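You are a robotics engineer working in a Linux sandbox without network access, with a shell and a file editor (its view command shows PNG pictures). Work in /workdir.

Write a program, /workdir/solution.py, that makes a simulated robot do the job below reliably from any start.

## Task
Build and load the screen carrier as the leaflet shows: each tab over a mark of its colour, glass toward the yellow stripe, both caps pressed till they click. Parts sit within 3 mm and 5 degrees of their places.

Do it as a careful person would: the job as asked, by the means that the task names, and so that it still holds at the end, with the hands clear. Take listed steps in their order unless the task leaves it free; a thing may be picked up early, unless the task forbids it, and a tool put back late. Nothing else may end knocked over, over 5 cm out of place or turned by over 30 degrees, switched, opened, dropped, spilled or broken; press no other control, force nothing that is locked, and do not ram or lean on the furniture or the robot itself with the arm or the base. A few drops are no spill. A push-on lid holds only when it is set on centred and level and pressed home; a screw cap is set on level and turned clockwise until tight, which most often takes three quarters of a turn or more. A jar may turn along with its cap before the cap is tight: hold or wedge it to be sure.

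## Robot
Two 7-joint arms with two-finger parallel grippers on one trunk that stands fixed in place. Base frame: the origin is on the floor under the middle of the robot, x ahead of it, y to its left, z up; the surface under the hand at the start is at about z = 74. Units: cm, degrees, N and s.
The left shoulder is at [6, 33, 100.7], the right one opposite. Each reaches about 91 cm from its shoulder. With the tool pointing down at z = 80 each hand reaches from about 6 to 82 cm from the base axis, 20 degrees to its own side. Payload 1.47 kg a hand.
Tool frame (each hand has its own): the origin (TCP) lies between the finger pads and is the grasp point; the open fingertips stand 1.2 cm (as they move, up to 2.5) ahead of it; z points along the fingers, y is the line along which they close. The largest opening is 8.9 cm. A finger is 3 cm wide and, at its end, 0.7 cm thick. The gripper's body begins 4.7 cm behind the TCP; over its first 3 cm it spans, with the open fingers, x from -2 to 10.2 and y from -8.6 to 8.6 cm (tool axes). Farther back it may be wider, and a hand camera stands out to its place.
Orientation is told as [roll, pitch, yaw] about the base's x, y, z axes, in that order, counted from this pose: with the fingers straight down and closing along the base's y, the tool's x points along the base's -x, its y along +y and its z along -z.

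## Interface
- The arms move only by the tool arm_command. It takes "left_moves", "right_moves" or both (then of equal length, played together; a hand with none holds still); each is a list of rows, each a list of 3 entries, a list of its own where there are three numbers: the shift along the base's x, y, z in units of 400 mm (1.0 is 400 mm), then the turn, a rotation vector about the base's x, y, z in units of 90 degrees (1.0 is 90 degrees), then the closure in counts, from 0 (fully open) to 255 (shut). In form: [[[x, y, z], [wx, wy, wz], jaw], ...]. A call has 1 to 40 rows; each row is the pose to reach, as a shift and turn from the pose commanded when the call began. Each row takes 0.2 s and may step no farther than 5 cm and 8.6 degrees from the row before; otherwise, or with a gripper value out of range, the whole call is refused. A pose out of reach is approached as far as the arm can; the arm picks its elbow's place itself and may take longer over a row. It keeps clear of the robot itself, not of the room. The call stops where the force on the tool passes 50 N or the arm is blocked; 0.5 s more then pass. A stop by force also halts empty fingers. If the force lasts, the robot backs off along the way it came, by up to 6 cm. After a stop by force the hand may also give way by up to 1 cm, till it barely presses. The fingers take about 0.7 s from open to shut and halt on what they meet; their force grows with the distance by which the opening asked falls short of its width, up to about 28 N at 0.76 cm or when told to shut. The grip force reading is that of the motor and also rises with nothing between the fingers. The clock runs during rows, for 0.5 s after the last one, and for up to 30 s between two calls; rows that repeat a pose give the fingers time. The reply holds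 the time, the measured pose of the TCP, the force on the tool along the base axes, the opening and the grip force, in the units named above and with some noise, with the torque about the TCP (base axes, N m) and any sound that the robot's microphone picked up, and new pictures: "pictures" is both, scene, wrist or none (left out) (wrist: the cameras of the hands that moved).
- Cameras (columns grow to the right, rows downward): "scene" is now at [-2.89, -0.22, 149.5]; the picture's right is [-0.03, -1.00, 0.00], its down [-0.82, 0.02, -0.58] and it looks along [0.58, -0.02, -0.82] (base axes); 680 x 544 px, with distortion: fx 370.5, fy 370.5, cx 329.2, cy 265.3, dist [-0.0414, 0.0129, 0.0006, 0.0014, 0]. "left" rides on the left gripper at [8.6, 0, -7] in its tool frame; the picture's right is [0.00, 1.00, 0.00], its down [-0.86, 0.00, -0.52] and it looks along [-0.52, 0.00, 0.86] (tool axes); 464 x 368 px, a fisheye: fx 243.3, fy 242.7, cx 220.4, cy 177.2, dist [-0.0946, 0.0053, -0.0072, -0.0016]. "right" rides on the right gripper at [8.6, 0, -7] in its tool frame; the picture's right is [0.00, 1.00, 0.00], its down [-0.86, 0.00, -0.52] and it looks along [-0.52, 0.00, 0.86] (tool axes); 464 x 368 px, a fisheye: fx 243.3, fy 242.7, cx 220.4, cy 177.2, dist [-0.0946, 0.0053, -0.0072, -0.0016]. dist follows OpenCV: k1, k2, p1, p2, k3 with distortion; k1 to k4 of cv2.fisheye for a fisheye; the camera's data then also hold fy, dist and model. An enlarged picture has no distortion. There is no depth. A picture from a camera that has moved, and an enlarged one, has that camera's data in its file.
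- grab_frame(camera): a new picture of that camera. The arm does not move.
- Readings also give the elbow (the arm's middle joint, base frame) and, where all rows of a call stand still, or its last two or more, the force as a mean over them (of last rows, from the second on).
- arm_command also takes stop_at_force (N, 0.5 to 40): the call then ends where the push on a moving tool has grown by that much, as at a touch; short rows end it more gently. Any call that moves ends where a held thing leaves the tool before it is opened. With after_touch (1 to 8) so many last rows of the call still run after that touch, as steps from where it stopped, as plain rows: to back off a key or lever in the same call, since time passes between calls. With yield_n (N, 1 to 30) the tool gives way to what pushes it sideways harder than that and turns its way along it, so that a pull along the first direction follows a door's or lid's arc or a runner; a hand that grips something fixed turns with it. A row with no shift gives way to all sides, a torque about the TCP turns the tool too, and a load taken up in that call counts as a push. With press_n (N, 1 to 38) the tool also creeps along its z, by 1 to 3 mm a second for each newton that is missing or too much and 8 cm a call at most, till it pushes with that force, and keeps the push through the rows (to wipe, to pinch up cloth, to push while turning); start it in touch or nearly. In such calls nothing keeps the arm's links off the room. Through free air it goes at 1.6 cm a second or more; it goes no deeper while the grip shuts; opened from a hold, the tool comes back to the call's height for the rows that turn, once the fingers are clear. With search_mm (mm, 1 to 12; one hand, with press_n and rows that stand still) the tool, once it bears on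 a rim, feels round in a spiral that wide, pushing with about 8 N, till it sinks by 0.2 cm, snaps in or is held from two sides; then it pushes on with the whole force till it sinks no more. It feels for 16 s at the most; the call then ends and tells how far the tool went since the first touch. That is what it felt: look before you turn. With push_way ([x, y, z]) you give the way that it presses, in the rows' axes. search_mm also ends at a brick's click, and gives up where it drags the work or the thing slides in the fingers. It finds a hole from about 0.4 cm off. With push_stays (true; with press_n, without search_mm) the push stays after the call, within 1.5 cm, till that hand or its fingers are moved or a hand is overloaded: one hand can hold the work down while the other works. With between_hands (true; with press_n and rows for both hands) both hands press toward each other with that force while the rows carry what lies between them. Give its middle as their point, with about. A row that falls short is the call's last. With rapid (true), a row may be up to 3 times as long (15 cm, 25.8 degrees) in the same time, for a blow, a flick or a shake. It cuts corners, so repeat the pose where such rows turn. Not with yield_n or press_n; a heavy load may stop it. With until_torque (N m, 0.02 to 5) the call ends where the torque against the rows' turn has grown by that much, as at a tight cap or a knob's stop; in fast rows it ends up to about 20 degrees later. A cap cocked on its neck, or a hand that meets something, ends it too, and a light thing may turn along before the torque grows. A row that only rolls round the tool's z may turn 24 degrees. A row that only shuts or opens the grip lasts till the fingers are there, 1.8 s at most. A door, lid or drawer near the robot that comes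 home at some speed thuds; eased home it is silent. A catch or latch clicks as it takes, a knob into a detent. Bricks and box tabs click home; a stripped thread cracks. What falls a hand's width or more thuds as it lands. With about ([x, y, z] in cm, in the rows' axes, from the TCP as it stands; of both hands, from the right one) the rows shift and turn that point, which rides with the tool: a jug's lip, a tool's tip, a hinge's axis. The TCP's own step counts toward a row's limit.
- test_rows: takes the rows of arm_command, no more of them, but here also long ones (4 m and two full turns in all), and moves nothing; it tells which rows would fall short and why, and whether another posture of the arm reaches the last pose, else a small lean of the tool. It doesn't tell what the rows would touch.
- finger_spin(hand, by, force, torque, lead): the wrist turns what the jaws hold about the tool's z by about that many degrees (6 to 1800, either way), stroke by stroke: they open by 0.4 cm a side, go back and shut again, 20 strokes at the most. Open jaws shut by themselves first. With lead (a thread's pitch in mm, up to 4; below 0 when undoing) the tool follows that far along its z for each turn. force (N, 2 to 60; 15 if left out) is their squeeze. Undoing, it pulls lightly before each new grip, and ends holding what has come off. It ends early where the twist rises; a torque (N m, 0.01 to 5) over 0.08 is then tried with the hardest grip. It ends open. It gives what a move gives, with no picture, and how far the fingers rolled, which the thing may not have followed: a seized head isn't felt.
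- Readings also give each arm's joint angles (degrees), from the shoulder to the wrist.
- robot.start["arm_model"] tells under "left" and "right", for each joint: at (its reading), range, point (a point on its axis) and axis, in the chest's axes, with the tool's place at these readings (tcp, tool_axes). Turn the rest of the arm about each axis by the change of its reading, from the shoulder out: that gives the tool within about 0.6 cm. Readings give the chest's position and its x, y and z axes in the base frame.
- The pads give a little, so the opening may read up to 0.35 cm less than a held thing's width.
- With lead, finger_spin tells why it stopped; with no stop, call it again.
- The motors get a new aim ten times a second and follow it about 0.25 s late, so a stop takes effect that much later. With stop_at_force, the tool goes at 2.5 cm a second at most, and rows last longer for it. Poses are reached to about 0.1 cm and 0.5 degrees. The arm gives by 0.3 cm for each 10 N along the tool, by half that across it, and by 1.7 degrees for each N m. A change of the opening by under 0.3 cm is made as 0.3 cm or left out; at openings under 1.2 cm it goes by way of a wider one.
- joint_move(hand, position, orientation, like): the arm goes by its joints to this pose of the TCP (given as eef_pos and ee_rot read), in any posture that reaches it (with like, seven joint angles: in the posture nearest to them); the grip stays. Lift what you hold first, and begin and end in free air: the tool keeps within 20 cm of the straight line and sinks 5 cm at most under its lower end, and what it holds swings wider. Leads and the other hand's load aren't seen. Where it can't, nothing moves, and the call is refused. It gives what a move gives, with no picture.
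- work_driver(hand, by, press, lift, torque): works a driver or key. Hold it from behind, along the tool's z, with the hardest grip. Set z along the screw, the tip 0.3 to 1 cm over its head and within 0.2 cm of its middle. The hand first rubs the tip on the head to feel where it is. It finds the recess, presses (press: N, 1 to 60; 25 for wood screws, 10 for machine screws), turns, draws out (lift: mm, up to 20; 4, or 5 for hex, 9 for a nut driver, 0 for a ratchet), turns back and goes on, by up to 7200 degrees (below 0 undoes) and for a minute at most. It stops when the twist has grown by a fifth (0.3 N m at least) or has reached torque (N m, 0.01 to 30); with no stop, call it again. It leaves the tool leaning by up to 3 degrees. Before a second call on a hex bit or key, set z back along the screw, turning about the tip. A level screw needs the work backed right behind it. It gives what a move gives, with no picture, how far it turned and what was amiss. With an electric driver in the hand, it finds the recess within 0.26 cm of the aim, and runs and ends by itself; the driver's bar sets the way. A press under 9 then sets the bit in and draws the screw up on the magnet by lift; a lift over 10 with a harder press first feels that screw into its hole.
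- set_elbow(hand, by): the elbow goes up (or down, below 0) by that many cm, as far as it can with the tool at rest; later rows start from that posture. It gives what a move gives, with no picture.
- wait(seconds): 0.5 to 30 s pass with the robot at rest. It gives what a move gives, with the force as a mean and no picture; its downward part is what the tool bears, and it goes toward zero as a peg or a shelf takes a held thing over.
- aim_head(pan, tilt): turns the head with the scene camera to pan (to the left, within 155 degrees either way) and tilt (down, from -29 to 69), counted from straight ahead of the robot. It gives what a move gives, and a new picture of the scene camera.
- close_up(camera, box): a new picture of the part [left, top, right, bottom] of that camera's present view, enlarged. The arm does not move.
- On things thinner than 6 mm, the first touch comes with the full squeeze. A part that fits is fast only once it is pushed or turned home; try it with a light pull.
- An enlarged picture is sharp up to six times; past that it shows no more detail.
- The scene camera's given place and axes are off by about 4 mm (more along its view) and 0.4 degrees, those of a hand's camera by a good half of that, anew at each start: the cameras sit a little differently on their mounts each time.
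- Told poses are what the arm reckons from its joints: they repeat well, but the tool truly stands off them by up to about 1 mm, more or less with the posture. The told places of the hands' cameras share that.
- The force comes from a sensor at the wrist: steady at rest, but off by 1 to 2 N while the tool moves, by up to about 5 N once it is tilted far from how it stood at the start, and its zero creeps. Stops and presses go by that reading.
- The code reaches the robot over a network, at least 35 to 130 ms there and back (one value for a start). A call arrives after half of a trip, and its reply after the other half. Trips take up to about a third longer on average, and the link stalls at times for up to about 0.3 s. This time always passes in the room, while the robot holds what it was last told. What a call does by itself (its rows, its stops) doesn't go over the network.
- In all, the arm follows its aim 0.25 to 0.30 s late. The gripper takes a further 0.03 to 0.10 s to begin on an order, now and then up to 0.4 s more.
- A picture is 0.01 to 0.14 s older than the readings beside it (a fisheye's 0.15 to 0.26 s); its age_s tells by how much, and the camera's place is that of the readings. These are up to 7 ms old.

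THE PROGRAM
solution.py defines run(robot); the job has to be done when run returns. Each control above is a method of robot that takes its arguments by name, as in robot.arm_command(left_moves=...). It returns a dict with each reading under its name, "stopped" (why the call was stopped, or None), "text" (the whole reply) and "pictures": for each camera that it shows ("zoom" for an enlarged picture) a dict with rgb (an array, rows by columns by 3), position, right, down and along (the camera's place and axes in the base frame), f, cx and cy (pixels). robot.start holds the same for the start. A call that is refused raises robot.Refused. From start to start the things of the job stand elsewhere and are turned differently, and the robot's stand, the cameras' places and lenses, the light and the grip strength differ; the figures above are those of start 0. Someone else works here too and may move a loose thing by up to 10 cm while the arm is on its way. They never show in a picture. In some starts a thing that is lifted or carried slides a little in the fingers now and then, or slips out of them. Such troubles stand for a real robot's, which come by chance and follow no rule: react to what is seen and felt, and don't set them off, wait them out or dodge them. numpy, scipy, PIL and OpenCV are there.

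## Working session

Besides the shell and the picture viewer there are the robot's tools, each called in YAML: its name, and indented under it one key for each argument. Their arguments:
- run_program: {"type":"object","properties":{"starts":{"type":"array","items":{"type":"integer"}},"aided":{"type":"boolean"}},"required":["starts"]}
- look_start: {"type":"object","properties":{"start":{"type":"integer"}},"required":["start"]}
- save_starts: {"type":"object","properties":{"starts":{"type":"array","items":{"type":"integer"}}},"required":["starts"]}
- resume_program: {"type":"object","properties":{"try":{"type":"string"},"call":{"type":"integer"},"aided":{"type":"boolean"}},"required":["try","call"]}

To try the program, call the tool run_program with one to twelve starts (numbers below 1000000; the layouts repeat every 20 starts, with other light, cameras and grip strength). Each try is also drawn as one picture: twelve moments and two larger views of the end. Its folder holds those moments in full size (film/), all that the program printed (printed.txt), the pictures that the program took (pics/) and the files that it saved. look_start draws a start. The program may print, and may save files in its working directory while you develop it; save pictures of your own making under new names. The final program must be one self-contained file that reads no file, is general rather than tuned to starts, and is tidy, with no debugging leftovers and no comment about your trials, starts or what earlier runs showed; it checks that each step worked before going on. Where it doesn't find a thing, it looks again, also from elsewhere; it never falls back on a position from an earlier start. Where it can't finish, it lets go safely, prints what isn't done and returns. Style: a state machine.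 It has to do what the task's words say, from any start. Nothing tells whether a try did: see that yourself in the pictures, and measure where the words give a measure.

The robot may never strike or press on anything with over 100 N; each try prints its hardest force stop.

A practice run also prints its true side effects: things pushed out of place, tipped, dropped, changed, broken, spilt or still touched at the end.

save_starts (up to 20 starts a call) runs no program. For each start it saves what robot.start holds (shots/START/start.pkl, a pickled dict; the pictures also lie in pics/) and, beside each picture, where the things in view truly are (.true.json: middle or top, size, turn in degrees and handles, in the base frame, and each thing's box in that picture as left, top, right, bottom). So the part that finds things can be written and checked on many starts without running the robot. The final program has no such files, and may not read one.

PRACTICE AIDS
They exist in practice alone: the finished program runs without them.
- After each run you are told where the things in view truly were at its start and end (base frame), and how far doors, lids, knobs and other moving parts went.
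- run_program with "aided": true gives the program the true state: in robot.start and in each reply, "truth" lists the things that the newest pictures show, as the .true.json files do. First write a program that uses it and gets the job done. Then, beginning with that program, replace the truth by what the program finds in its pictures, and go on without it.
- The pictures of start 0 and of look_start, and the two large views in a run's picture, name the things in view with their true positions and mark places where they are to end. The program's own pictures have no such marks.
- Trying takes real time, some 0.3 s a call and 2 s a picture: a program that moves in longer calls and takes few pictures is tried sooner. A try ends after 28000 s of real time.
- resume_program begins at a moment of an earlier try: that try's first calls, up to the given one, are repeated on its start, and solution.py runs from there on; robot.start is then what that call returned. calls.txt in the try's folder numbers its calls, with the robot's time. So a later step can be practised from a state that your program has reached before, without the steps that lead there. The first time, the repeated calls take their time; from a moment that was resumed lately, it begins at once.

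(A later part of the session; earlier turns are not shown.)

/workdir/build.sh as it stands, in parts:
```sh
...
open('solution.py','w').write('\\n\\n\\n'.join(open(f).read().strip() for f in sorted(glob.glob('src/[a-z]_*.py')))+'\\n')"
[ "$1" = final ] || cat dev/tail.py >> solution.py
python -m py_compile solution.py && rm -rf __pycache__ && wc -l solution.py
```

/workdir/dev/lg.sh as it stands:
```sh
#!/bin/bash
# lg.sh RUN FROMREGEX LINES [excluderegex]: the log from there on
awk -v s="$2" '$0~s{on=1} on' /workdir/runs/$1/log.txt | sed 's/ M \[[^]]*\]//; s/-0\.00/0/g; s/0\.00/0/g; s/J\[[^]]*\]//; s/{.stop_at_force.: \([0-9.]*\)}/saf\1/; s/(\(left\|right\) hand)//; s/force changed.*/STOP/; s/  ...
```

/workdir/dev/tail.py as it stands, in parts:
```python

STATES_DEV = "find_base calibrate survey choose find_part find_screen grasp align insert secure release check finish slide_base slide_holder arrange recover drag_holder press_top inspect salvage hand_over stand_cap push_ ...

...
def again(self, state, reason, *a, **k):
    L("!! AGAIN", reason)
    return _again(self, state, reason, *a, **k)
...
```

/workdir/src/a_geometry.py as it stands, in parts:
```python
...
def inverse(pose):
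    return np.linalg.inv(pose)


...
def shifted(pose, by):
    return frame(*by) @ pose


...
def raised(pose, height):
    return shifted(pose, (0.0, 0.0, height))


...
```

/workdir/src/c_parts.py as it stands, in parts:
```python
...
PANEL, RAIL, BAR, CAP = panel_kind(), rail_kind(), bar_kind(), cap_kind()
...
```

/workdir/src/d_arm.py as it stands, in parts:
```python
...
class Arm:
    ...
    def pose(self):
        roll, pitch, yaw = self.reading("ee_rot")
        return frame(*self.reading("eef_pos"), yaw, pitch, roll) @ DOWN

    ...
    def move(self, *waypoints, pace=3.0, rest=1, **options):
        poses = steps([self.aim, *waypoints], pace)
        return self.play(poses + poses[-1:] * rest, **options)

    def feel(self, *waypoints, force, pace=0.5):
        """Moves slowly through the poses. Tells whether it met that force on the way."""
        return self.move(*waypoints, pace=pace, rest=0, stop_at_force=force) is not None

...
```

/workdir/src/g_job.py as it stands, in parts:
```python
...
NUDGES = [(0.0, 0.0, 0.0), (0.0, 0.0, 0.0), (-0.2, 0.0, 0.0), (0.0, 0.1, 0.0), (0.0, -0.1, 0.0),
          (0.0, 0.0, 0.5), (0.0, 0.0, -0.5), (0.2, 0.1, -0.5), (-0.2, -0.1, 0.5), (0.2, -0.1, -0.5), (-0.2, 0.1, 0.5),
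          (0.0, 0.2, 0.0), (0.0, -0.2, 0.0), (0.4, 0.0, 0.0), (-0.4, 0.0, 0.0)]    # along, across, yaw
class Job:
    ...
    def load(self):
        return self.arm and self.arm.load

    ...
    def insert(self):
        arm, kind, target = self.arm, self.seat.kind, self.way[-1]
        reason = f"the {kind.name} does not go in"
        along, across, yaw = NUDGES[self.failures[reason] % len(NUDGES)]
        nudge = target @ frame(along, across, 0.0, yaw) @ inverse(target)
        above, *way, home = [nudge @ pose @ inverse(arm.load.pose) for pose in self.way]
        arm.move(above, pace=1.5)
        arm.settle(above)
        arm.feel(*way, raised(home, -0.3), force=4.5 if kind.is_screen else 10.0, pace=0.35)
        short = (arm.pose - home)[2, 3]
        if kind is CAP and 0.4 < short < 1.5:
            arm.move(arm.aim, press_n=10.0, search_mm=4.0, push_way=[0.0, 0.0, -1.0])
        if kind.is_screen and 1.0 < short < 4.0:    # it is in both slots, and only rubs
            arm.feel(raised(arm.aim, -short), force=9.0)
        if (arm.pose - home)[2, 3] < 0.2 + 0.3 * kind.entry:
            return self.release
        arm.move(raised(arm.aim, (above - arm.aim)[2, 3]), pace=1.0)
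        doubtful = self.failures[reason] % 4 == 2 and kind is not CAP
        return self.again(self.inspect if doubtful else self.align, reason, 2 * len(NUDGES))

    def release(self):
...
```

```bash
cd /workdir && dev/lg.sh 053_start1026 'choose cap step 12' 75
```

```text
choose cap step 12
 plan right 0.0 [0.0 0.0 0.9 30.0 0.0 0.0] [0.0 0.0 0.9 0.0 0.0 0.0]
find_part cap step 12
 fit72 pic250 cap sup 1.00 of 32 moved [0.03 -0.01 0 0 0 0] at [53.93 -57.81 75.70 0] 
grasp cap step 12
 #251 r n2 [53.80 -57.85 89.19] [-0.1 0.2 30.1] F [-0.5 0.3 0.6] o 4.0 
 #252 r n6 [53.93 -57.83 79.15] [-0.1 0.0 30.1] F [-0.7 0.0 0.2] o 4.0 
 #253 r n6 [53.95 -57.84 76.57] [-0.1 0.0 30.1] F [-0.8 0.6 0.2] o 4.0 saf6.0 
 #254 r n2 [53.93 -57.85 76.69] [-0.1 0.0 30.1] F [-0.7 0.1 0.6] o 2.13 
 #255 r n3 [53.93 -57.82 78.62] [-0.1 0.0 30.1] F [-0.7 0.0 0.0] o 2.13 
align cap step 12
 #256 r n28 [46.09 -8.85 93.39] [0.1 0.1 -167.6] F [-0.4 0.0 0.2] o 2.16 
 #257 r n6 [46.13 -8.86 90.81] [0.1 0.1 -167.6] F [-0.7 0.3 0.6] o 2.16 saf4.5 
 load moved [0 0 0 0 0 0] 
 fit73 pic258 group sup 0.89 of 185 moved [-0.01 0.12 0 -0.14 0 0] at [55.31 -6.89 74.00 -167.54] 
 fit74 pic258 cross rail sup 1.00 of 58 moved [0 0.03 0 0.04 0 0] at [46.16 -8.91 83.30 -77.50] 
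 fit75 pic258 cross rail sup 0 of 0 moved [0 0 0 0 0 0] at [64.49 -4.86 83.30 -77.54] 
insert cap step 12
 #259 r n3 [46.12 -8.86 88.88] [0.1 0.1 -167.5] F [-0.4 0.3 0.5] o 2.16 
 #260 r n7 [46.26 -8.88 87.67] [0.0 0.2 -167.6] F [-0.5 0.5 1.5] o 2.16 saf10.0 row 7 : STOP
 #262 r n3 [46.28 -9.00 88.47] [-0.1 0.2 -167.7] F [-0.5 0.2 0.2] o 2.16 
!! AGAIN the cap does not go in
 short STUCK
align cap step 12
 #263 r n4 [46.08 -9.05 92.98] [0.2 -0.1 -166.7] F [-0.6 0.3 0.2] o 2.16 
 #264 r n6 [46.06 -9.08 90.43] [0.2 -0.2 -166.7] F [-0.8 0.4 0.5] o 2.16 saf4.5 
 load moved [0 0 0 0 0 0] 
 fit76 pic265 group sup 0.86 of 180 moved [-0.02 -0.01 0 0.12 0 0] at [55.32 -6.87 74.00 -167.42] 
 fit77 pic265 cross rail sup 1.00 of 58 moved [0.02 0.03 0 -0.04 0 0] at [46.18 -8.93 83.30 -77.46] 
 fit78 pic265 cross rail sup 0 of 0 moved [0 0 0 0 0 0] at [64.50 -4.82 83.30 -77.42] 
insert cap step 12
 #266 r n3 [46.14 -9.03 88.53] [0.2 -0.1 -166.7] F [-0.1 0.3 2.0] o 2.16 
 #267 r n1 [46.07 -8.95 88.84] [0.2 -0.1 -167.2] F [-0.5 0.0 0.1] o 2.16 
 #268 r n7 [46.16 -8.91 87.66] [0.2 0.0 -167.2] F [-0.2 0.4 1.8] o 2.16 saf10.0 row 7 : STOP
 #270 r n3 [46.24 -9.01 88.50] [-0.1 0.1 -167.3] F [-1.1 0.2 0.8] o 2.16 
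!! AGAIN the cap does not go in
 short STUCK
align cap step 12
 #271 r n4 [46.18 -8.91 93.00] [0.4 -0.2 -167.3] F [-0.9 0.0 0.4] o 2.16 
 #272 r n6 [46.18 -9.01 90.45] [0.4 -0.2 -167.3] F [-0.6 0.2 0.7] o 2.16 saf4.5 
 load moved [0 0 0 0 0 0] 
 fit79 pic273 group sup 0.82 of 186 moved [-0.01 0.02 0 0.14 0 0] at [55.34 -6.89 74.00 -167.28] 
 fit80 pic273 cross rail sup 1.00 of 58 moved [0.01 0.04 0 0.04 0 0] at [46.20 -8.96 83.30 -77.24] 
 fit81 pic273 cross rail sup 0 of 0 moved [0 0 0 0 0 0] at [64.50 -4.82 83.30 -77.28] 
insert cap step 12
 #274 r n3 [46.36 -8.90 88.52] [0.4 -0.2 -167.3] F [-1.0 0.3 1.2] o 2.16 
 #275 r n1 [46.35 -8.92 88.81] [-0.1 -0.1 -167.3] F [-0.8 0.2 0.2] o 2.16 
 #276 r n7 [46.52 -8.88 88.59] [-0.1 -0.1 -167.2] F [-0.5 0.6 0.8] o 2.16 saf10.0 row 5 : STOP
 #277 r n2 [46.36 -8.92 88.91] [-0.1 -0.1 -167.3] F [-0.5 0.6 0.4] o 2.16 
!! AGAIN the cap does not go in
 short STUCK
align cap step 12
 #278 r n4 [46.17 -8.98 93.41] [-0.1 -0.1 -167.3] F [-0.5 0.3 0.4] o 2.16 
 #279 r n6 [46.16 -9.00 90.92] [-0.1 -0.1 -167.3] F [-0.5 0.2 0.3] o 2.16 saf4.5 
 load moved [0 0 0 0 0 0] 
 fit82 pic280 group sup 0.84 of 187 moved [0.01 -0.02 0 -0.06 0 0] at [55.32 -6.88 74.00 -167.33] 
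 fit83 pic280 cross rail sup 1.00 of 58 moved [0.02 0.04 0 0.05 0 0] at [46.19 -8.95 83.30 -77.28] 
 fit84 pic280 cross rail sup 0 of 0 moved [0 0 0 0 0 0] at [64.49 -4.82 83.30 -77.33] 
insert cap step 12
 #281 r n3 [46.18 -9.09 88.89] [-0.1 -0.1 -167.3] F [-0.5 0.4 0.5] o 2.16 
 #282 r n7 [46.26 -9.03 87.65] [-0.1 -0.1 -167.2] F [-0.7 0.7 1.4] o 2.16 saf10.0 row 7 : STOP
 #284 r n3 [46.10 -8.85 88.40] [-0.2 -0.3 -167.1] F [-0.5 0.0 0.2] o 2.16 
!! AGAIN the cap does not go in
 short STUCK
align cap step 12
 #285 r n4 [45.94 -8.98 92.96] [0.3 -0.4 -167.8] F [-0.4 0.2 0.4] o 2.16 
 #286 r n6 [45.94 -9.00 90.42] [0.3 -0.4 -167.8] F [-0.8 0.2 0.6] o 2.16 saf4.5 
 load moved [0 0 0 0 0 0] 
 fit85 pic287 group sup 0.92 of 178 moved [0.06 0.03 0 0 0 0] at [55.26 -6.92 74.00 -167.34] 
 fit86 pic287 cross rail sup 1.00 of 58 moved [-0.03 0.01 0 0.09 0 0] at [46.09 -8.96 83.30 -77.25] 
 fit87 pic287 cross rail sup 0 of 0 moved [0 0 0 0 0 0] at [64.44 -4.86 83.30 -77.34] 
insert cap step 12
 #288 r n3 [45.99 -8.84 88.60] [0.3 -0.2 -167.8] F [-0.9 0.0 4.0] o 2.16 
 #289 r n1 [45.99 -8.96 88.65] [0.3 -0.2 -167.3] F [-0.5 -0.1 0.6] o 2.16 
 #290 r n7 [46.10 -8.84 87.67] [0.1 0.1 -167.3] F [0.5 0.5 2.6] o 2.16 saf10.0 row 7 : STOP
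```

```bash
cd /workdir && grep -n "#26[0-2] \|#26[89] \|#270 " runs/053_start1026/log.txt | cut -c1-330; grep -n "^26[01]\b\|^269\b" runs/053_start1026/calls.txt | cut -c1-400; ls runs/053_start1026/pics | tail -30 | tr '\n' ' '; dev/lg.sh 053_start1026 'choose cap step 12' 400 | awk '/insert cap/{n++} n>=14' | head -70
```

```text
476:    #260 t514 r n7 [46.26 -8.88 87.67] [0.0 0.2 -167.6] F [-0.5 0.5 1.5] M [0.00 -0.11 0.00] o 2.16   {'stop_at_force': 10.0} row 7 (right hand): force changed by as much as was asked; the command 
477:    #261 t532 r n2 [46.36 -8.84 87.63] [-0.1 0.2 -168.4] F [-3.0 0.2 9.2] M [-0.05 0.01 -0.01] o 2.16   {'press_n': 10.0, 'search_mm': 4.0, 'push_way': [0.0, 0.0, -1.0]}  ['the right tool went since the first touch: [0.08, -0.01, 0.0]']
478:    #262 t533 r n3 [46.28 -9.00 88.47] [-0.1 0.2 -167.7] F [-0.5 0.2 0.2] M [0.00 -0.06 -0.01] o 2.16     
491:    #268 t540 r n7 [46.16 -8.91 87.66] [0.2 0.0 -167.2] F [-0.2 0.4 1.8] M [0.01 -0.10 0.00] o 2.16   {'stop_at_force': 10.0} row 7 (right hand): force changed by as much as was asked; the command 
492:    #269 t558 r n2 [46.27 -8.94 87.63] [-0.1 0.1 -167.2] F [-3.0 0.2 8.3] M [-0.05 0.00 -0.01] o 2.16   {'press_n': 10.0, 'search_mm': 4.0, 'push_way': [0.0, 0.0, -1.0]}  ['the right tool went since the first touch: [0.07, -0.07, 0.0]']
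493:    #270 t559 r n3 [46.24 -9.01 88.50] [-0.1 0.1 -167.3] F [-1.1 0.2 0.8] M [0.00 -0.16 0.00] o 2.16     
260:260 514.3 s arm_command
261:261 531.6 s arm_command
269:269 557.8 s arm_command
356_right.json 356_right.png 363_right.json 363_right.png 370_right.json 370_right.png 378_right.json 378_right.png 385_right.json 385_right.png 393_right.json 393_right.png 401_right.json 401_right.png 409_right.json 409_right.png 419_right.json 419_right.png 427_right.json 427_right.png 435_right.json 435_right.png 438_right.json 438_right.png 447_right.json 447_right.png 453_right.json 453_right.png 461_right.json 461_right.png insert cap step 12
 #355 r n3 [45.75 -9.16 88.49] [0.4 -0.2 -166.6] F [-0.2 0.6 1.8] o 2.16 
 #356 r n1 [45.71 -9.22 88.79] [-0.1 -0.1 -167.1] F [-0.5 0.1 0.3] o 2.16 
 #357 r n7 [45.81 -9.15 88.47] [-0.2 0.4 -167.1] F [-1.2 0.2 1.1] o 2.16 saf10.0 row 5 : STOP
 #359 r n2 [45.87 -9.22 88.46] [-0.4 -0.2 -167.3] F [-1.0 0.8 3.1] o 2.16 
!! AGAIN the cap does not go in
 short STUCK
align cap step 12
 #360 r n4 [45.98 -9.11 92.94] [0.1 -0.4 -166.8] F [-1.0 0.3 0.4] o 2.16 
 #361 r n6 [45.95 -9.16 90.43] [0.1 -0.4 -166.8] F [-0.9 0.0 0.7] o 2.16 saf4.5 
 load moved [0 0 0 0 0 0] 
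 fit115 pic362 group sup 0.90 of 177 moved [0.01 -0.04 0 0.07 0 0] at [55.28 -6.91 74.00 -167.10] 
 fit116 pic362 cross rail sup 1.00 of 58 moved [-0.03 0.03 0 0.13 0 0] at [46.14 -8.97 83.30 -76.97] 
 fit117 pic362 cross rail sup 0 of 0 moved [0 0 0 0 0 0] at [64.44 -4.81 83.30 -77.10] 
insert cap step 12
 #363 r n3 [46.38 -9.01 88.45] [0.1 -0.3 -166.8] F [-0.5 0.2 0.6] o 2.16 
 #364 r n1 [46.53 -8.90 88.86] [0.1 -0.4 -166.8] F [-0.6 0.2 0.3] o 2.16 
 #365 r n7 [46.64 -8.85 88.42] [0.1 -0.4 -166.8] F [-0.5 0.4 0.6] o 2.16 saf10.0 row 5 : STOP
 #367 r n2 [46.63 -8.87 88.42] [-0.1 -0.4 -166.9] F [-0.2 0.6 3.1] o 2.16 
!! AGAIN the cap does not go in
 short STUCK
align cap step 12
 #368 r n4 [45.90 -9.09 92.84] [0.1 -0.3 -166.4] F [-0.8 0.9 0.4] o 2.16 
 #369 r n3 [46.07 -9.04 93.38] [0.1 -0.4 -166.9] F [-0.6 0.4 0.1] o 2.16 
 #370 r n6 [46.12 -9.04 90.89] [0.1 -0.4 -166.9] F [-0.7 0.4 0.5] o 2.16 saf4.5 
 load moved [0 0 0 0 0 0] 
 fit118 pic371 group sup 0.90 of 187 moved [-0.01 -0.01 0 -0.03 0 0] at [55.29 -6.90 74.00 -167.13] 
 fit119 pic371 cross rail sup 0.98 of 58 moved [-0.05 0.02 0 0.12 0 0] at [46.14 -8.94 83.30 -77.01] 
 fit120 pic371 cross rail sup 0 of 0 moved [0 0 0 0 0 0] at [64.45 -4.80 83.30 -77.13] 
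insert cap step 12
 #372 r n3 [46.08 -8.96 88.89] [0.1 -0.4 -166.9] F [-0.7 0.7 0.7] o 2.16 
 #373 r n1 [46.17 -8.95 88.89] [0.2 0.1 -167.4] F [-0.7 0.4 0.5] o 2.16 
 #374 r n7 [46.34 -8.92 87.52] [0.2 0.3 -167.3] F [-0.8 0.2 1.9] o 2.16 saf10.0 row 7 : STOP
 short ok
release cap step 12
 #376 r n2 [46.32 -8.97 87.49] [0.0 0.4 -168.2] F [-0.7 0.3 0.6] o 3.25 
 #377 r n3 [46.28 -9.06 89.58] [0.0 0.4 -167.5] F [-0.3 0.2 0.4] o 3.25 
check cap step 12
 fit121 pic379 group sup 0.84 of 198 moved [0.01 0.04 0 -0.15 0 0] at [55.28 -6.94 74.00 -167.28] 
 fit122 pic379 cap sup 0.94 of 32 moved [0.16 0.01 -0.11 0 0.08 0] at [45.96 -9.05 85.89 -167.28] 
secure cap step 12
 #380 r n4 [46.00 -9.01 89.05] [-0.1 -0.3 -164.0] F [-0.8 0.3 0.6] o 0.0 
 #381 r n4 [46.11 -8.96 88.52] [-0.1 -0.3 -164.0] F [-0.7 0.2 0.9] o 0.0 saf6.0 row 3 : STOP
 #382 r n2 [46.16 -8.91 88.50] [-0.1 -0.1 -164.0] F [-2.4 -0.5 8.6] o 0.0 
 #383 r n2 [46.32 -8.87 88.50] [-0.1 0.1 -164.0] F [-3.2 -1.5 16.8] o 0.0 
 #384 r n2 [46.21 -8.90 88.38] [-0.1 0.4 -164.0] F [-3.1 -2.0 23.3] o 0.0 ['heard: snap']
 #385 r n4 [46.02 -9.03 89.47] [-0.1 -0.3 -164.0] F [-0.5 0.4 0.1] o 0.0 
check cap step 12
 fit123 pic387 group sup 0.95 of 190 moved [-0.01 0.01 0 0.12 0 0] at [55.30 -6.95 74.00 -167.16] 
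 fit124 pic387 cap sup 0.88 of 32 moved [0.16 0.02 -0.19 0 0.20 0] at [45.98 -9.09 85.81 -167.16] 
secure cap step 12
STATE 13 call 387
choose cap step 13
 plan right 0.7 [0.0 0.0 0.9 165.0 0.0 0.0] [0.0 0.0 0.9 0.0 0.0 0.0]
find_part cap step 13
 fit125 pic389 cap sup 0.88 of 32 moved [-0.08 0 0 0 0 0] at [45.32 -27.70 75.70 0] 
grasp cap step 13
 #390 r n2 [45.14 -27.67 89.15] [0.1 -0.3 165.8] F [-1.0 0.7 0.5] o 3.95 
 #391 r n6 [45.22 -27.79 79.16] [0.2 -0.4 165.8] F [-1.1 -0.1 0.2] o 3.95 
 #392 r n1 [45.33 -27.68 79.23] [0.0 0.2 165.3] F [-0.7 0.0 0.5] o 3.95 
 #393 r n6 [45.34 -27.70 76.61] [0.0 0.1 165.3] F [-0.7 0.2 0.7] o 3.95 saf6.0 
 #394 r n2 [45.34 -27.69 76.61] [0.0 0.1 165.1] F [-0.5 0.5 0.5] o 2.16 
 #395 r n3 [45.30 -27.67 78.67] [0.0 0.1 165.1] F [-0.7 0.3 0.4] o 2.16 
align cap step 13
 #396 r n18 [64.44 -4.84 93.30] [0.0 0.2 -167.2] F [-0.9 0.2 0.7] o 2.16 
 #397 r n6 [64.48 -4.84 90.82] [0.0 0.2 -167.2] F [-0.8 0.2 0.4] o 2.16 saf4.5 
 load moved [0 0 0 0 0 0] 
 fit126 pic398 group sup 0.75 of 153 moved [-0.01 0.01 0 0.04 0 0] at [55.30 -6.96 74.00 -167.12] 
 fit127 pic398 cross rail sup 0 of 0 moved [0 0 0 0 0 0] at [46.14 -9.05 83.30 -77.12] 
 fit128 pic398 cross rail sup 1.00 of 58 moved [0 0.03 0 0.03 0 0] at [64.49 -4.86 83.30 -77.09] 
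```

```bash
cd /workdir && cat src/d_arm.py; grep -n "def see_load" -A48 src/f_bench.py
```

```text
# ---------------------------------------------------------------- arms

SHOULDERS = {"left": np.array([6.0, 33.0, 100.7]), "right": np.array([6.0, -33.0, 100.7])}
UPPER_ARM, FOREARM, FOREARM_BEND = 29.77, 35.11, np.radians(12.75)
WRIST_BACK, WRIST_ASIDE = 24.7, 7.6
STRETCH = 64.2
IMPOSSIBLE = 100.0
FULL_OPENING, SHUT = 8.89, 255
FINGERTIP = 2.5
CAMERA = np.array([8.6, 0.0, -7.0])
CLEAR_HEIGHT = TABLE + 12.6


def posture(hand, tools):
    """With the elbow up: shoulder-to-wrist distance, wrist bend, and wrist roll (0 to 360)."""
    reach, along, across = tools[..., :3, 3] - SHOULDERS[hand], tools[..., :3, 2], tools[..., :3, 0]
    forearm = unit(reach * (1, 1, 0))
    for _ in range(4):
        aside = unit(forearm - along * dot(forearm, along)[..., None])
        span = reach - WRIST_BACK * along - WRIST_ASIDE * aside
        stretch = norm(span)
        cosine = (stretch ** 2 + FOREARM ** 2 - UPPER_ARM ** 2) / (2 * stretch * FOREARM)
        slope = (np.arcsin(span[..., 2] / stretch) - np.arccos(np.clip(cosine, -1, 1)) - FOREARM_BEND)[..., None]
        forearm = np.cos(slope) * unit(span * (1, 1, 0)) + np.sin(slope) * (0, 0, 1)
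    bend = np.degrees(np.arccos(np.clip(dot(forearm, along), -1, 1)))
    roll = np.degrees(np.arctan2(dot(np.cross(aside, across), along), -dot(aside, across))) % 360.0
    return stretch, bend, roll


def strain(hand, tools):
    """How awkward tool poses are for the arm; IMPOSSIBLE or more if it can't take them."""
    stretch, bend, roll = posture(hand, tools)
    room = np.minimum(roll, 360.0 - roll)
    beyond = np.maximum(0.0, np.max([stretch - STRETCH, (18.0 - bend) / 5, (12.0 - room) / 5], axis=0))
    return (np.maximum(0.0, stretch - 63.0) + np.maximum(0.0, 30.0 - bend) / 6
            + (np.maximum(0.0, 45.0 - room) / 18) ** 2 + IMPOSSIBLE * (beyond + (beyond > 0)))


def within_reach(hand, tool, limit=STRETCH):
    """The pose, drawn level toward the shoulder until the arm reaches it."""
    for _ in range(8):
        excess = posture(hand, tool)[0] - limit
        if excess <= 0:
            break
        tool = shifted(tool, unit((SHOULDERS[hand] - tool[:3, 3]) * (1, 1, 0)) * (excess + 0.02))
    return tool


def fingertip(opening):
    """How far the fingertips stand ahead of the tool point."""
    return np.interp(opening, (2.4, 6.8, FULL_OPENING), (FINGERTIP, 1.9, 1.2))


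def finger_boxes(tools, opening):
    """The two fingers, at one or many poses and openings."""
    boxes = []
    for side in (-1, 1):
        tips = tools.copy()
        tips[..., :3, 3] += (tools[..., :3, 1].T * side * opening / 2 + tools[..., :3, 2].T * fingertip(opening)).T
        boxes += [(tips, *box(0.0, side * thickness / 2, low, high, 3.0, thickness))
                  for thickness, low, high in ((0.9, -0.6, -0.3), (1.55, -2.0, -0.6), (2.6, -5.5, -2.0))]
    return boxes


def hand_boxes(tools, opening):
    """Wrist, body, camera, linkage and fingers."""
    return [(tools, *box(0.0, 0.0, -28.0, -14.0, 10.0, 10.0)), (tools, *box(0.0, 0.0, -14.0, -6.5, 8.5, 11.0)),
            (tools, *box(7.7, 0.0, -10.0, -4.7, 7.0, 6.0)), (tools, *box(0.0, 0.0, -8.0, -4.0, 4.0, 15.0)),
            *finger_boxes(tools, opening)]


def gripper_boxes(opening):
    """What the gripper hides from its own camera, as boxes in the tool's frame."""
    half, tip = opening / 2, fingertip(opening)
    boxes = [box(0.0, 0.0, -8.0, -4.6, 8.8, 13.0)]
    for side in (-1, 1):
        boxes += [box(0.0, side * (half + 0.8), tip - 4.3, tip + 0.25, 3.5, 1.75),
                  box(0.0, side * (0.8 * half + 1.5), -5.0, tip - 3.6, 4.0, 0.4 * half + 2.8),
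                  box(0.0, side * 5.0, -5.0, -3.3, 4.0, 7.2)]
    return boxes


def steps(way, pace):
    return [pose for start, end in zip(way, way[1:]) for pose in glide(start, end, pace)]


class Arm:
    """One arm with its gripper and camera. It keeps track of the pose that was last commanded."""

    def __init__(self, link, hand):
        self.link, self.hand = link, hand
        self.jaw = 0
        self.aim = self.pose
        self.load = None    # the part that it holds, with its pose in the tool's frame
        self.camera_correction = np.eye(4)

    def look(self):
        data = self.link.call("grab_frame", camera=self.hand)["pictures"][self.hand]
        gripper = [(self.pose, *each) for each in gripper_boxes(self.opening)]
        return Picture(data, self.camera_correction).behind(gripper)

    def reading(self, name):
        return self.link.readings[f"{self.hand}_{name}"]

    @property
    def pose(self):
        roll, pitch, yaw = self.reading("ee_rot")
        return frame(*self.reading("eef_pos"), yaw, pitch, roll) @ DOWN

    @property
    def opening(self):
        return self.reading("opening")

    @property
    def force(self):
        return np.array(self.reading("wrist_force"))

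    @property
    def twisted(self):
        """Whether the shoulder has turned so far that it will soon be at its end."""
        return max(np.abs(self.reading("joint angles"))[[0, 2]]) > 140.0

    @property
    def roll(self):
        """Of the wrist, from 0 to 360."""
        return 180.0 + self.reading("joint angles")[6] * np.sign(SHOULDERS[self.hand][1])

    def play(self, poses, **options):
        """Sends the poses as rows. Returns why the arm stopped, or None."""
        while poses:
            rows = []
            for tool in poses[:40]:
                turn = Rotation.from_matrix(tool[:3, :3] @ self.aim[:3, :3].T).as_rotvec(degrees=True)
                if np.linalg.norm(turn) > 170.0:
                    break
                shift = tool[:3, 3] - self.aim[:3, 3]
                rows.append([(shift / 40.0).tolist(), (turn / 90.0).tolist(), self.jaw])
            way, poses = [self.aim, *poses[:len(rows)]], poses[len(rows):]
            reply = self.link.call("arm_command", **{f"{self.hand}_moves": rows}, **options)
            self.aim, stopped = way[-1], reply["stopped"]
            if not stopped and "out of reach" in reply["text"] and not self.is_at(self.aim):
                stopped = "out of reach"
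            if stopped and "row's line" in stopped:
                start, end = min(zip(way, way[1:]), key=lambda row: self.error(row[1])[0])
                line = unit((end - start)[:3, 3])
                self.aim = shifted(end, line * ((self.pose - end)[:3, 3] @ line))
            elif stopped or "press_n" in options:
                self.aim = self.pose
            if stopped and "left the tool" in stopped and self.load:
                raise Dropped
            if stopped:
                return stopped
        return None

    def set_jaw(self, opening):
        self.jaw = int(round(SHUT * (1 - min(opening, FULL_OPENING) / FULL_OPENING)))

    def grip(self, opening, by=(0.0, 0.0, 0.0)):
        """Sets the opening (0 squeezes), with a small shift of the tool if asked."""
        self.set_jaw(opening)
        self.play([shifted(self.aim, by)] * 2)

    def pinches(self, span, slack=0.16):
        """Whether the fingers have stopped on something of that width."""
        return -0.24 - 0.03 * span < self.opening - span < slack

    def move(self, *waypoints, pace=3.0, rest=1, **options):
        poses = steps([self.aim, *waypoints], pace)
        return self.play(poses + poses[-1:] * rest, **options)

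    def feel(self, *waypoints, force, pace=0.5):
        """Moves slowly through the poses. Tells whether it met that force on the way."""
        return self.move(*waypoints, pace=pace, rest=0, stop_at_force=force) is not None

    def error(self, tool):
        """Distance and angle from the measured pose to this one."""
        turn = Rotation.from_matrix(tool[:3, :3] @ self.pose[:3, :3].T).magnitude()
        return np.linalg.norm(tool[:3, 3] - self.pose[:3, 3]), np.degrees(turn)

    def is_at(self, tool):
        apart, angle = self.error(tool)
        return apart < 0.5 and angle < 2.0

    def settle(self, tool):
        """Trims the pose in free air. Moves go by steps of 0.1 cm and 0.5 degrees, so less is left."""
        shift = (tool - self.pose)[:3, 3]
        turn = Rotation.from_matrix(tool[:3, :3] @ self.pose[:3, :3].T).as_rotvec(degrees=True)
        shift, turn = shift * (np.abs(shift) > 0.07), turn * (np.abs(turn) > 0.35)
        if shift.any() or turn.any():
            trimmed = shifted(self.aim, shift)
            trimmed[:3, :3] = Rotation.from_rotvec(turn, degrees=True).as_matrix() @ trimmed[:3, :3]
            self.move(trimmed, rest=0)
        self.aim = tool

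    def lifted(self, tool, clear, limit=STRETCH):
        """The pose, raised till the hand and its load are over that height, and within reach."""
        boxes = hand_boxes(tool, 0.0) + (boxes_of([self.load], tool) if self.load else [])
        return within_reach(self.hand, raised(tool, max(0.0, clear - corners_of(boxes)[:, 2].min())), limit)

    def route(self, tool, clear):
        """Up, across and down to the pose, with the wrist rolling the way that it has room for."""
        up, over = self.lifted(self.aim, clear), self.lifted(tool, clear)
        rolls = np.unwrap([self.roll, *posture(self.hand, np.array(glide(up, over, 3.0)))[2]], period=360.0)
        across = [self.lifted(pose, clear, STRETCH + 0.3) for pose in glide(up, over, 3.0, rolls[-1] // 360)]
        return glide(self.aim, up, 3.0) + steps([up, *across], 4.5) + glide(over, tool, 3.0)

    def travel(self, tool, opening=None, clear=CLEAR_HEIGHT):
        """Goes to the pose, over everything on the table."""
        if opening is not None:
            self.set_jaw(opening)
        if abs(self.reading("joint angles")[2]) > 40.0 and not self.load:
            self.link.call("set_elbow", hand=self.hand, by=20.0)
        for attempt in range(3):
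            near = distance(tool, self.pose) < 1.5 and self.error(tool)[1] < 5.0
            poses = glide(self.aim, tool, 3.0) if near else self.route(tool, clear + 3.0 * attempt)
            stopped = self.play(poses + poses[-1:] * 2)
            if self.is_at(tool) and (attempt or not self.twisted):
                return
            self.aim = self.pose
            if self.twisted or attempt and stopped == "out of reach":
                self.unwind(self.lifted(tool, clear + 8.0))
        raise Trouble(f"the {self.hand} arm does not get to where it is needed")

    def unwind(self, tool):
        """Takes a fresh posture at this pose, going by the joints."""
        self.move(within_reach(self.hand, raised(self.aim, max(0.0, tool[2, 3] - self.aim[2, 3]))))
        x, y, z, yaw, pitch, roll = unframe(tool @ DOWN).tolist()
        side = 1.0 if self.hand == "left" else -1.0
        _, bend, wrist = posture(self.hand, tool)
        like = [-side * bearing(tool[:3, 3] - SHOULDERS[self.hand]), 20.0, 0.0, 100.0, 0.0, bend,
                side * (wrist - 180.0)]
        try:
            self.link.call("joint_move", hand=self.hand, position=[x, y, z],
                           orientation=[roll, pitch, yaw], like=[float(v) for v in like])
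        except self.link.robot.Refused:
            pass
        self.aim = self.pose

    def park(self, clear=CLEAR_HEIGHT):
        side = np.sign(SHOULDERS[self.hand][1])
        place = frame(36.0, 57.0 * side, 102.0, 180.0 + 40.0 * side) @ DOWN
        if distance(self.pose, place) > 1.0:
            self.travel(self.lifted(place, clear), clear=clear)


class Link:
    """The connection to the robot, with its newest readings and the sounds that it has heard."""

    def __init__(self, robot):
        self.robot = robot
        self.readings = dict(robot.start)
        self.sounds = []

    def call(self, control, **arguments):
        reply = getattr(self.robot, control)(**arguments)
        self.readings.update(reply)
        self.sounds += re.findall(r"\w+", " ".join(re.findall(r"heard:(.*)", reply["text"])))
        return reply


38:def see_load(picture, kind, tool, held):
39-    """The part's pose in the tool's frame, for it may have slid down or turned between the fingers."""
40-    if kind.is_screen or kind is CAP:
41-        return held
42-    pinch = inverse(held) @ frame(z=1.5)
43-    guesses = [tool @ held @ pinch @ frame(pitch=pitch) @ inverse(pinch) @ frame(z=-slid)
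44-               for slid in (0.0, 0.6, 1.2) for pitch in (0.0, -4.0, 4.0) if slid or not pitch]
45-    sights = [fit([picture], kind.edges, guess, (0.2, 0.05, 0.4, 0.3, 3.0, 0.0), 0.3) for guess in guesses]
46-    best = max(sights, key=lambda sight: sight.support + 0.1 * (sight is sights[0]))
47-    return inverse(tool) @ best.pose if best.support > SURE else held
48-
49-
50-class Bench:
51-    """What is known of the things on the table, and how pictures bring it up to date."""
52-
53-    def __init__(self):
54-        self.todo, self.built, self.loose = leaflet_steps(), [], []
55-        self.base = self.holder = self.rack = self.leaflet = None
56-        self.vacant = []    # parts that a closer look did not bear out
57-
58-    def carrier(self):
59-        return [Part(BASE, np.eye(4)), *self.built]
60-
61-    @property
62-    def panels_lean(self):
63-        """They do so in their grooves till a rail holds them."""
64-        return not any(part.kind is RAIL for part in self.built)
65-
66-    def screens(self):
67-        return [part for part in self.loose if part.kind.is_screen]
68-
69-    def standing_screens(self):
70-        """Those in the holder and those in the carrier."""
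71-        return self.screens() + [Part(part.kind, self.base @ part.pose) for part in self.built if part.kind.is_screen]
72-
73-    def missing(self, kind):
74-        return sum(step.kind is kind for step in self.todo) - sum(part.kind is kind for part in self.loose)
75-
76-    def fixtures(self):
77-        known = ((HOLDER, self.holder), (RACK, self.rack), (LEAFLET, self.leaflet))
78-        return ([Part(part.kind, self.base @ part.pose) for part in self.carrier()]
79-                + [Part(kind, pose) for kind, pose in known if pose is not None])
80-
81-    @property
82-    def ahead(self):
83-        """How far from the robot the row of things stands, which is well inside the table's edge."""
84-        return np.median([part.pose[0, 3] for part in self.fixtures() if part.kind in (BASE, HOLDER, RACK)])
85-
86-    def obstacles(self):
```

```bash
cd /workdir && cat dev/pic.py dev/mod.py; sed -n 1,40p dev/t_face.py; grep -n "^def fit" -A62 src/b_vision.py; grep -n "^HOVER\|^SURE" src/*.py
```

```text
# pic.py RUN call,call,.. [cols] [size]: pictures by call number
import sys,glob; sys.path.insert(0,'/workdir/dev')
from PIL import Image, ImageDraw
def rundir(r): return sorted(glob.glob(f'/workdir/runs/{r}*'))[0]
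def picfile(run,call):
    calls=[int(l.split()[0]) for l in open(rundir(run)+'/calls.txt') if l.split()[-1] in ('grab_frame','close_up','aim_head')]
    fs=[f for f in sorted(glob.glob(f"{rundir(run)}/pics/*.png"),key=lambda f:int(f.split('/')[-1].split('_')[0])) if '/000_' not in f]
    return fs[calls.index(call)]
if __name__=='__main__':
    cols=int(sys.argv[3]) if len(sys.argv)>3 else 2; sz=int(sys.argv[4]) if len(sys.argv)>4 else 640
    items=[(x.split(':')[0],int(x.split(':')[1])) if ':' in x else (sys.argv[1],int(x)) for x in sys.argv[2].split(',')]
    ims=[Image.open(picfile(*x)).convert('RGB') for x in items]
    hh=max(int(sz*i.height/max(i.width,i.height)) for i in ims)
    W=Image.new('RGB',(cols*sz,((len(ims)+cols-1)//cols)*hh))
    for k,(x,im) in enumerate(zip(items,ims)):
        s=sz/max(im.size); im=im.resize((int(im.width*s),int(im.height*s)),Image.LANCZOS)
        ImageDraw.Draw(im).text((3,3),str(x[1]),fill=(255,255,0)); W.paste(im,((k%cols)*sz,(k//cols)*hh))
    W.save('/workdir/view/a.png')
import glob
exec(''.join(open(f).read() for f in sorted(glob.glob('/workdir/src/[a-f]_*.py'))))
# follow_part for panels on saved pictures, with the prior turned either way
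import sys,re,os; sys.path.insert(0,'/workdir/dev')
from ov import *
R=[]
for run in sorted(os.listdir('/workdir/runs')):
    if run[:3] not in sys.argv[1].split(','): continue
    L=open(f'/workdir/runs/{run}/log.txt').read().split('\n'); F=fits(run)
    for i,l in enumerate(L):
        if l.startswith('find_part side'):
            k=[re.search(r'fit(\d+) pic\d+ side panel',m) for m in L[i+1:i+9]]; k=[int(x[1]) for x in k if x]
            if not k: continue
            d=F[k[0]]; p=picture(run,d); out=[]
            for turn in (0,180):
                part=Part(PANEL,d['guess']@frame(0.3,0.4,yaw=turn)); ok=Bench().follow_part(p,part)
                out.append((ok,round(heading(part.pose)),fit([p],PANEL.edges,part.pose,(0.1,0.1,0,0.1,0,0),0.1).support))
            R.append((min(o[2] for o in out),run,out))
R.sort(); print(len(R),'disagree',sum(abs(wrap(r[2][0][1]-r[2][1][1]))>3 or not all(o[0] for o in r[2]) for r in R))
for r in R[:6]: print(r[1],[(a,b,round(float(c),2)) for a,b,c in r[2]])
293:def fit(pictures, edges, guess, freedom, reach=0.4):
294-    """Moves the pose until the edges lie on those of the pictures.
295-
296-    freedom holds the leeway for x, y, z, yaw, pitch and roll in the thing's own frame.
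297-    """
298-    def misses(values):
299-        return np.concatenate([each.misses(guess @ frame(*values)) for each in matches])
300-
301-    values = np.zeros(6)
302-    for share in (1.0, 1.0, 0.5, 0.25, 0.1, 0.1):
303-        matches = [match_edges(picture, edges, guess @ frame(*values), reach * share) for picture in pictures]
304-        visible = sum(each.expected for each in matches)
305-        if len(misses(values)) < 8:
306-            return Fit(guess, 0.0, visible, matches)
307-        values = adjust(misses, values, freedom, max(0.8, 1.5 * np.percentile(np.abs(misses(values)), 75)))
308-    return Fit(guess @ frame(*values), np.sum(np.abs(misses(values)) < 1.0) / visible, visible, matches)
309-
310-
311-def hand_eye(views, guess):
312-    """The true pose of a level thing and the camera's correction, from its matches in several views.
313-
314-    Returns None if the views do not agree.
315-    """
316-    def misses(values):
317-        return np.concatenate([view.misses(guess @ frame(*values[6:]), view.picture.pose @ frame(*values[:6]))
318-                               for view in views])
319-
320-    values = np.zeros(12)
321-    for softness in (5.0, 0.8):
322-        values = adjust(misses, values, (0.3, 0.3, 0.3, 0.35, 0.35, 0.35, 0.5, 0.5, 0, 3.0, 0, 0), softness)
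323-    if np.percentile(np.abs(misses(values)), 80) > 1.0:
324-        return None
325-    return guess @ frame(*values[6:]), frame(*values[:6])
326-
327-
src/e_plan.py:3:HOVER = 0.8
src/f_bench.py:6:SURE = 0.5
```

```bash
cd /workdir && cat dev/ov.py; python3 dev/pic.py 053_start1026 258,398 2 640; grep -n "^def outline" -A22 src/b_vision.py;  grep -n "^def edge" -A22 src/b_vision.py; grep -n "^def match_edges" -A45 src/b_vision.py
```

```text
# overlay of logged fits: ov.py RUN k,k,k [scale] [cols]
import sys,glob,pickle; sys.path.insert(0,'/workdir/dev')
from mod import *
from PIL import Image
def rundir(r): return sorted(glob.glob(f'/workdir/runs/{r}*'))[0]
def fits(run):
    out=[None]; f=open(rundir(run)+'/fits.pkl','rb')
    while True:
        try: out.append(pickle.load(f))
        except EOFError: return out
def picture(run,d):
    calls=[int(l.split()[0]) for l in open(rundir(run)+'/calls.txt') if l.split()[-1] in ('grab_frame','close_up','aim_head')]
    fs=[f for f in sorted(glob.glob(f"{rundir(run)}/pics/*.png"),key=lambda f:int(f.split('/')[-1].split('_')[0])) if '/000_' not in f]
    f=fs[calls.index(d['pic'])]
    p=Picture.__new__(Picture); p.rgb=np.array(Image.open(f).convert('RGB')).astype(np.float32)
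    p.pose,p.focal,p.centre,p.fisheye,p.blockers,p.tints=d['cam'],d['focal'],d['centre'],d['fisheye'],d['blockers'],{}
    return p
def overlay(p,edges,pose,s=2,crop=True,label=''):
    im=cv2.resize(p.rgb.astype(np.uint8),None,fx=s,fy=s,interpolation=cv2.INTER_CUBIC)
    m=match_edges(p,edges,pose,0.04); pl=moved_edges(edges,pose)
    clean=(pl[:,12]==0)|(np.sum((pl[:,:3]-p.pose[:3,3])*pl[:,6:9],1)>0)
    P=pl[clean&p.sees(pl[:,:3]),:3]
    px=lambda uv:tuple(np.round((uv+.5)*s-.5).astype(int))
    for uv in p.project(P): cv2.circle(im,px(uv),1,(255,0,0),-1)
    if len(m.points):
        for uv,e in zip(p.project(carry(pose,m.points)),m.misses(pose)): cv2.circle(im,px(uv),1,(0,255,0) if abs(e)<1 else (255,255,0),-1)
    cv2.putText(im,label,(4,16),0,.6,(255,0,255),2)
    return im
def grid(ims,cols,f='/workdir/view/a.png'):
    h=max(i.shape[0] for i in ims); w=max(i.shape[1] for i in ims)
    ims=[np.pad(i,((0,h-i.shape[0]),(0,w-i.shape[1]),(0,0))) for i in ims]; ims+=[ims[0]*0]*(-len(ims)%cols)
    Image.fromarray(np.vstack([np.hstack(ims[k:k+cols]) for k in range(0,len(ims),cols)])).save(f)
if __name__=='__main__':
    run=sys.argv[1]; Fs=fits(run); s=float(sys.argv[3]) if len(sys.argv)>3 else 2
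    grid([overlay(picture(run,Fs[int(k)]),Fs[int(k)]['edges'],Fs[int(k)]['pose'],s,label=k) for k in sys.argv[2].split(',')],int(sys.argv[4]) if len(sys.argv)>4 else 2)
201:def outline(corners, contrast, **options):
202-    return np.vstack([edge(start, end, contrast, **options)
203-                      for start, end in zip(corners, [*corners[1:], corners[0]])])
204-
205-
206-def rectangle(x, y, z, length, width):
207-    return [(x + i * length / 2, y + j * width / 2, z) for i, j in ((-1, -1), (1, -1), (1, 1), (-1, 1))]
208-
209-
210-def circle(x, y, z, radius, sides=12):
211-    return [np.array([x, y, z]) + direction(360 * k / sides) * radius * 1.015 for k in range(sides)]
212-
213-
214-def moved_edges(edges, pose):
215-    vectors = edges[:, 3:12].reshape(-1, 3, 3) @ pose[:3, :3].T
216-    return np.c_[carry(pose, edges[:, :3]), vectors.reshape(-1, 9), edges[:, 12:]]
217-
218-
219-@dataclass
220-class Matches:
221-    """Edge points of a model, and the lines in a picture on which they were found."""
222-    picture: Picture
223-    points: np.ndarray
188:def edge(start, end, contrast, wall=True, spacing=0.4, normal=(0, 0, 1)):
189-    """Samples of an edge that has its face on the left, seen against the face's normal.
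190-
191-    Each row holds a point, the edge's direction, the way out of the face, the normal, the colour by
192-    which the face differs from what lies beyond, and whether a wall falls away from the edge.
193-    """
194-    start, end = np.array(start, float), np.array(end, float)
195-    count = max(2, int(np.linalg.norm(end - start) / spacing))
196-    along = unit(end - start)
197-    rest = [*along, *unit(np.cross(along, normal)), *normal, *unit(CONTRASTS[contrast]), wall]
198-    return np.array([[*(start + (end - start) * (k + 0.5) / count), *rest] for k in range(count)])
199-
200-
201-def outline(corners, contrast, **options):
202-    return np.vstack([edge(start, end, contrast, **options)
203-                      for start, end in zip(corners, [*corners[1:], corners[0]])])
204-
205-
206-def rectangle(x, y, z, length, width):
207-    return [(x + i * length / 2, y + j * width / 2, z) for i, j in ((-1, -1), (1, -1), (1, 1), (-1, 1))]
208-
209-
210-def circle(x, y, z, radius, sides=12):
239:def match_edges(picture, edges, pose, reach):
240-    """Looks for each visible edge point within reach (cm) of where the pose puts it."""
241-    placed = moved_edges(edges, pose)
242-    usable = clean(placed, picture.pose[:3, 3]) & picture.sees(placed[:, :3])
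243-    edges, placed = edges[usable], placed[usable]
244-    if not len(edges):
245-        return Matches(picture, np.zeros((0, 3)), np.zeros((0, 2)), np.zeros((0, 2)), 0)
246-    pixels = picture.project(placed[:, :3])
247-    tangents = unit(picture.project(placed[:, :3] + 0.01 * placed[:, 3:6]) - pixels)
248-    normals = tangents[:, ::-1] * (1, -1)
249-    outward = picture.project(placed[:, :3] + 0.01 * placed[:, 6:9]) - pixels
250-    normals *= np.sign(np.sum(normals * outward, axis=1, keepdims=True))
251-    span = np.maximum(2.5, reach * picture.focal[0] / norm(placed[:, :3] - picture.pose[:3, 3]))[:, None]
252-    offsets = np.arange(-np.ceil(span.max()) - 2, np.ceil(span.max()) + 2.1, 0.5)
253-    lines = pixels[:, None] + offsets[:, None] * normals[:, None]
254-    profile = sum(lookup(picture.rgb, lines + k * tangents[:, None]) for k in (-1, 0, 1)) / 3
255-    slope = -2 * ndimage.gaussian_filter1d(profile, 1.5, axis=1, order=1)
256-    contrast = placed[:, None, 12:15]
257-    strength = np.where(contrast.any(axis=2), np.sum(slope * contrast, axis=2), np.linalg.norm(slope, axis=2))
258-    peaks = (strength == ndimage.maximum_filter1d(strength, 3, axis=1)) & (np.abs(offsets) <= span)
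259-    merit = peaks * (strength > 2.5) * np.sqrt(np.abs(strength)) * np.exp(-(offsets / span) ** 2)
260-    rows = np.flatnonzero(merit.max(axis=1) > 0)
261-    at = merit[rows].argmax(axis=1)
262-    before, top, after = (strength[rows, at + k] for k in (-1, 0, 1))
263-    found = offsets[at] + 0.25 * (after - before) / np.maximum(2 * top - before - after, 1e-6)
264-    return Matches(picture, edges[rows, :3], pixels[rows] + found[:, None] * normals[rows],
265-                   normals[rows], len(edges))
266-
267-
268-def adjust(misses, values, freedom, softness):
269-    """Robust least squares. freedom says how far each value may stray from zero."""
270-    freedom = np.array(freedom, float)
271-    free = np.flatnonzero(freedom)
272-    values = np.array(values, float)
273-    for _ in range(3):
274-        now = misses(values)
275-        slopes = np.array([(misses(values + 1e-3 * np.eye(len(values))[k]) - now) / 1e-3 for k in free]).T
276-        step = np.zeros(len(free))
277-        for _ in range(6):
278-            weighted = slopes.T / (1 + ((now + slopes @ step) / softness) ** 2) ** 2 / softness ** 2
279-            step = -np.linalg.solve(weighted @ slopes + np.diag(freedom[free] ** -2),
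280-                                    weighted @ now + values[free] / freedom[free] ** 2)
281-        values[free] += step
282-    return values
283-
284-
```

View /workdir/view/a.png

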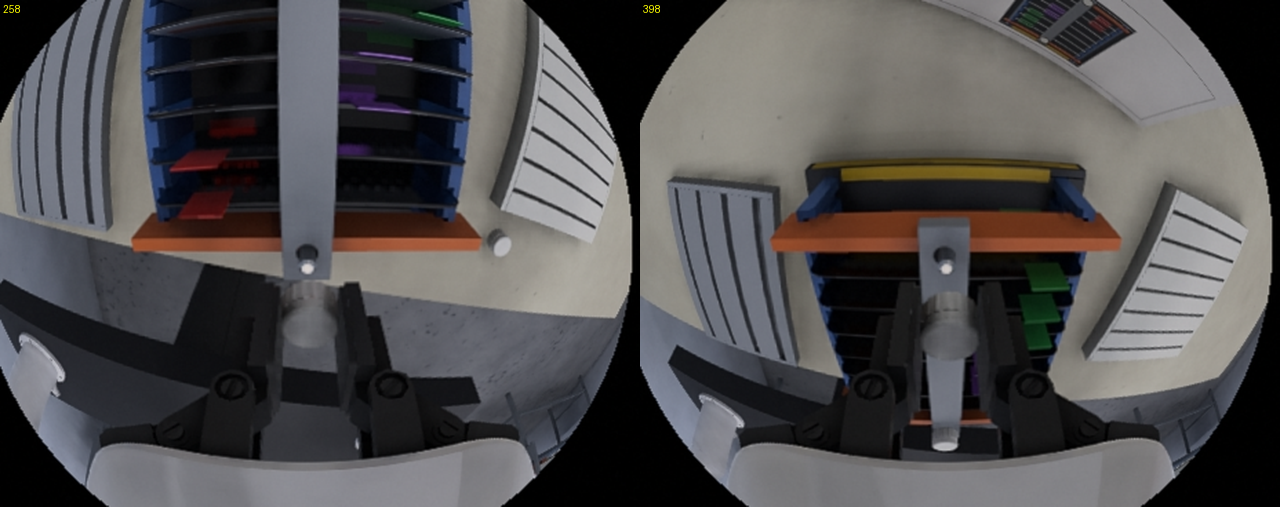

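```bash
cd /workdir && cp -r src backup/src_ctx13a && cat dev/ed.py dev/resume.sh && python3 - <<'E'
import sys; sys.path.insert(0,'dev')
s=open('src/g_job.py').read()
s=s.replace('''        doubtful = self.failures[reason] % 4 == 2 and kind is not CAP
        return self.again(self.inspect if doubtful else self.align, reason, 2 * len(NUDGES))
''','''        if kind is CAP and self.failures[reason] % 4 == 1:
            return self.again(self.gauge, reason, 2 * len(NUDGES))
        doubtful = kind is not CAP and self.failures[reason] % 4 == 2
        return self.again(self.inspect if doubtful else self.align, reason, 2 * len(NUDGES))

    def gauge(self):
        """Touches the bar with the cap, to feel how far it has slid down between the fingers."""
        arm = self.arm
        inward = -3.5 * np.sign(self.seat.pose[0, 3]) * self.bench.base[:3, 0]
        on_bar = shifted(self.way[-1], inward) @ inverse(arm.load.pose)
        arm.move(raised(arm.aim, 1.0), raised(on_bar, (arm.aim - on_bar)[2, 3] + 1.0), pace=1.0)
        if arm.feel(raised(on_bar, -1.0), force=3.0, pace=0.2):
            arm.load.pose = inverse(raised(on_bar, (arm.pose - on_bar)[2, 3])) @ on_bar @ arm.load.pose
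        return self.align
''')
open('src/g_job.py','w').write(s)
s=open('dev/tail.py').read()
s=s.replace('stand_cap push_free"','stand_cap push_free gauge"')
open('dev/tail.py','w').write(s)
E
grep -n "def way_in" -A32 src/f_bench.py; dev/resume.sh 053_start1026 12
```

```text
def sub(f,a,b,n=1):
    f=f if '/' in f else next(__import__('glob').iglob(f'/workdir/src/{f}*'))
    s=open(f).read(); assert s.count(a)>=1,(f,a); open(f,'w').write(s.replace(a,b) if n==0 else s.replace(a,b,n))
def between(f,a,b,new):
    f=f if '/' in f else next(__import__('glob').iglob(f'/workdir/src/{f}*'))
    s=open(f).read(); i=s.index(a); j=s.index(b,i) if b else len(s); open(f,'w').write(s[:i]+new+s[j:])
#!/bin/bash
# resume.sh RUN STEP [extra.py]: builds solution.py to go on from that saved state; prints the call
cd /workdir; ./build.sh >/dev/null
echo "RESUME = '$(base64 -w0 runs/$1/state$2.pkl)'" >> solution.py
[ -n "$3" ] && cat $3 >> solution.py
grep "STATE $2 " runs/$1/log.txt
210:    def way_in(self, picture, seat):
211-        """The poses by which a part goes from above its seat into it, as the picture shows the carrier."""
212-        kind, target = seat.kind, self.base @ seat.pose
213-        if kind is RAIL and self.panels_lean:
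214-            front, back = ((self.see_panel(picture, panel).pose - self.base @ panel.pose)[:3, 3] @ target[:3, 0]
215-                           for panel in sorted(self.built[:2], key=lambda panel: -panel.pose[1, 3]))
216-            return rail_way(target, *np.clip((0.85 * front, 1.15 * back), -0.52, 0.52))
217-        if kind is PANEL:
218-            return panel_way(target)
219-        if kind.is_screen:
220-            return screen_way(target, kind)
221-        if kind in (BAR, CAP):
222-            hidden = picture.behind(boxes_of(self.built, self.base))
223-            far, near = (fit([hidden], RAIL.edges, self.base @ rail.pose, (0.1, 0.1, 0, 0.3, 0, 0), 0.3).pose[:3, 3]
224-                         for rail in self.built[2:4])
225-            place = (far + near) / 2 + (far - near) * seat.pose[0, 3] / (2 * PIN_SPACING)
226-            target = frame(*place[:2], target[2, 3], bearing(far - near))
227-        return [raised(target, kind.entry + HOVER), target]
228-
229-
STATE 12 call 247
```

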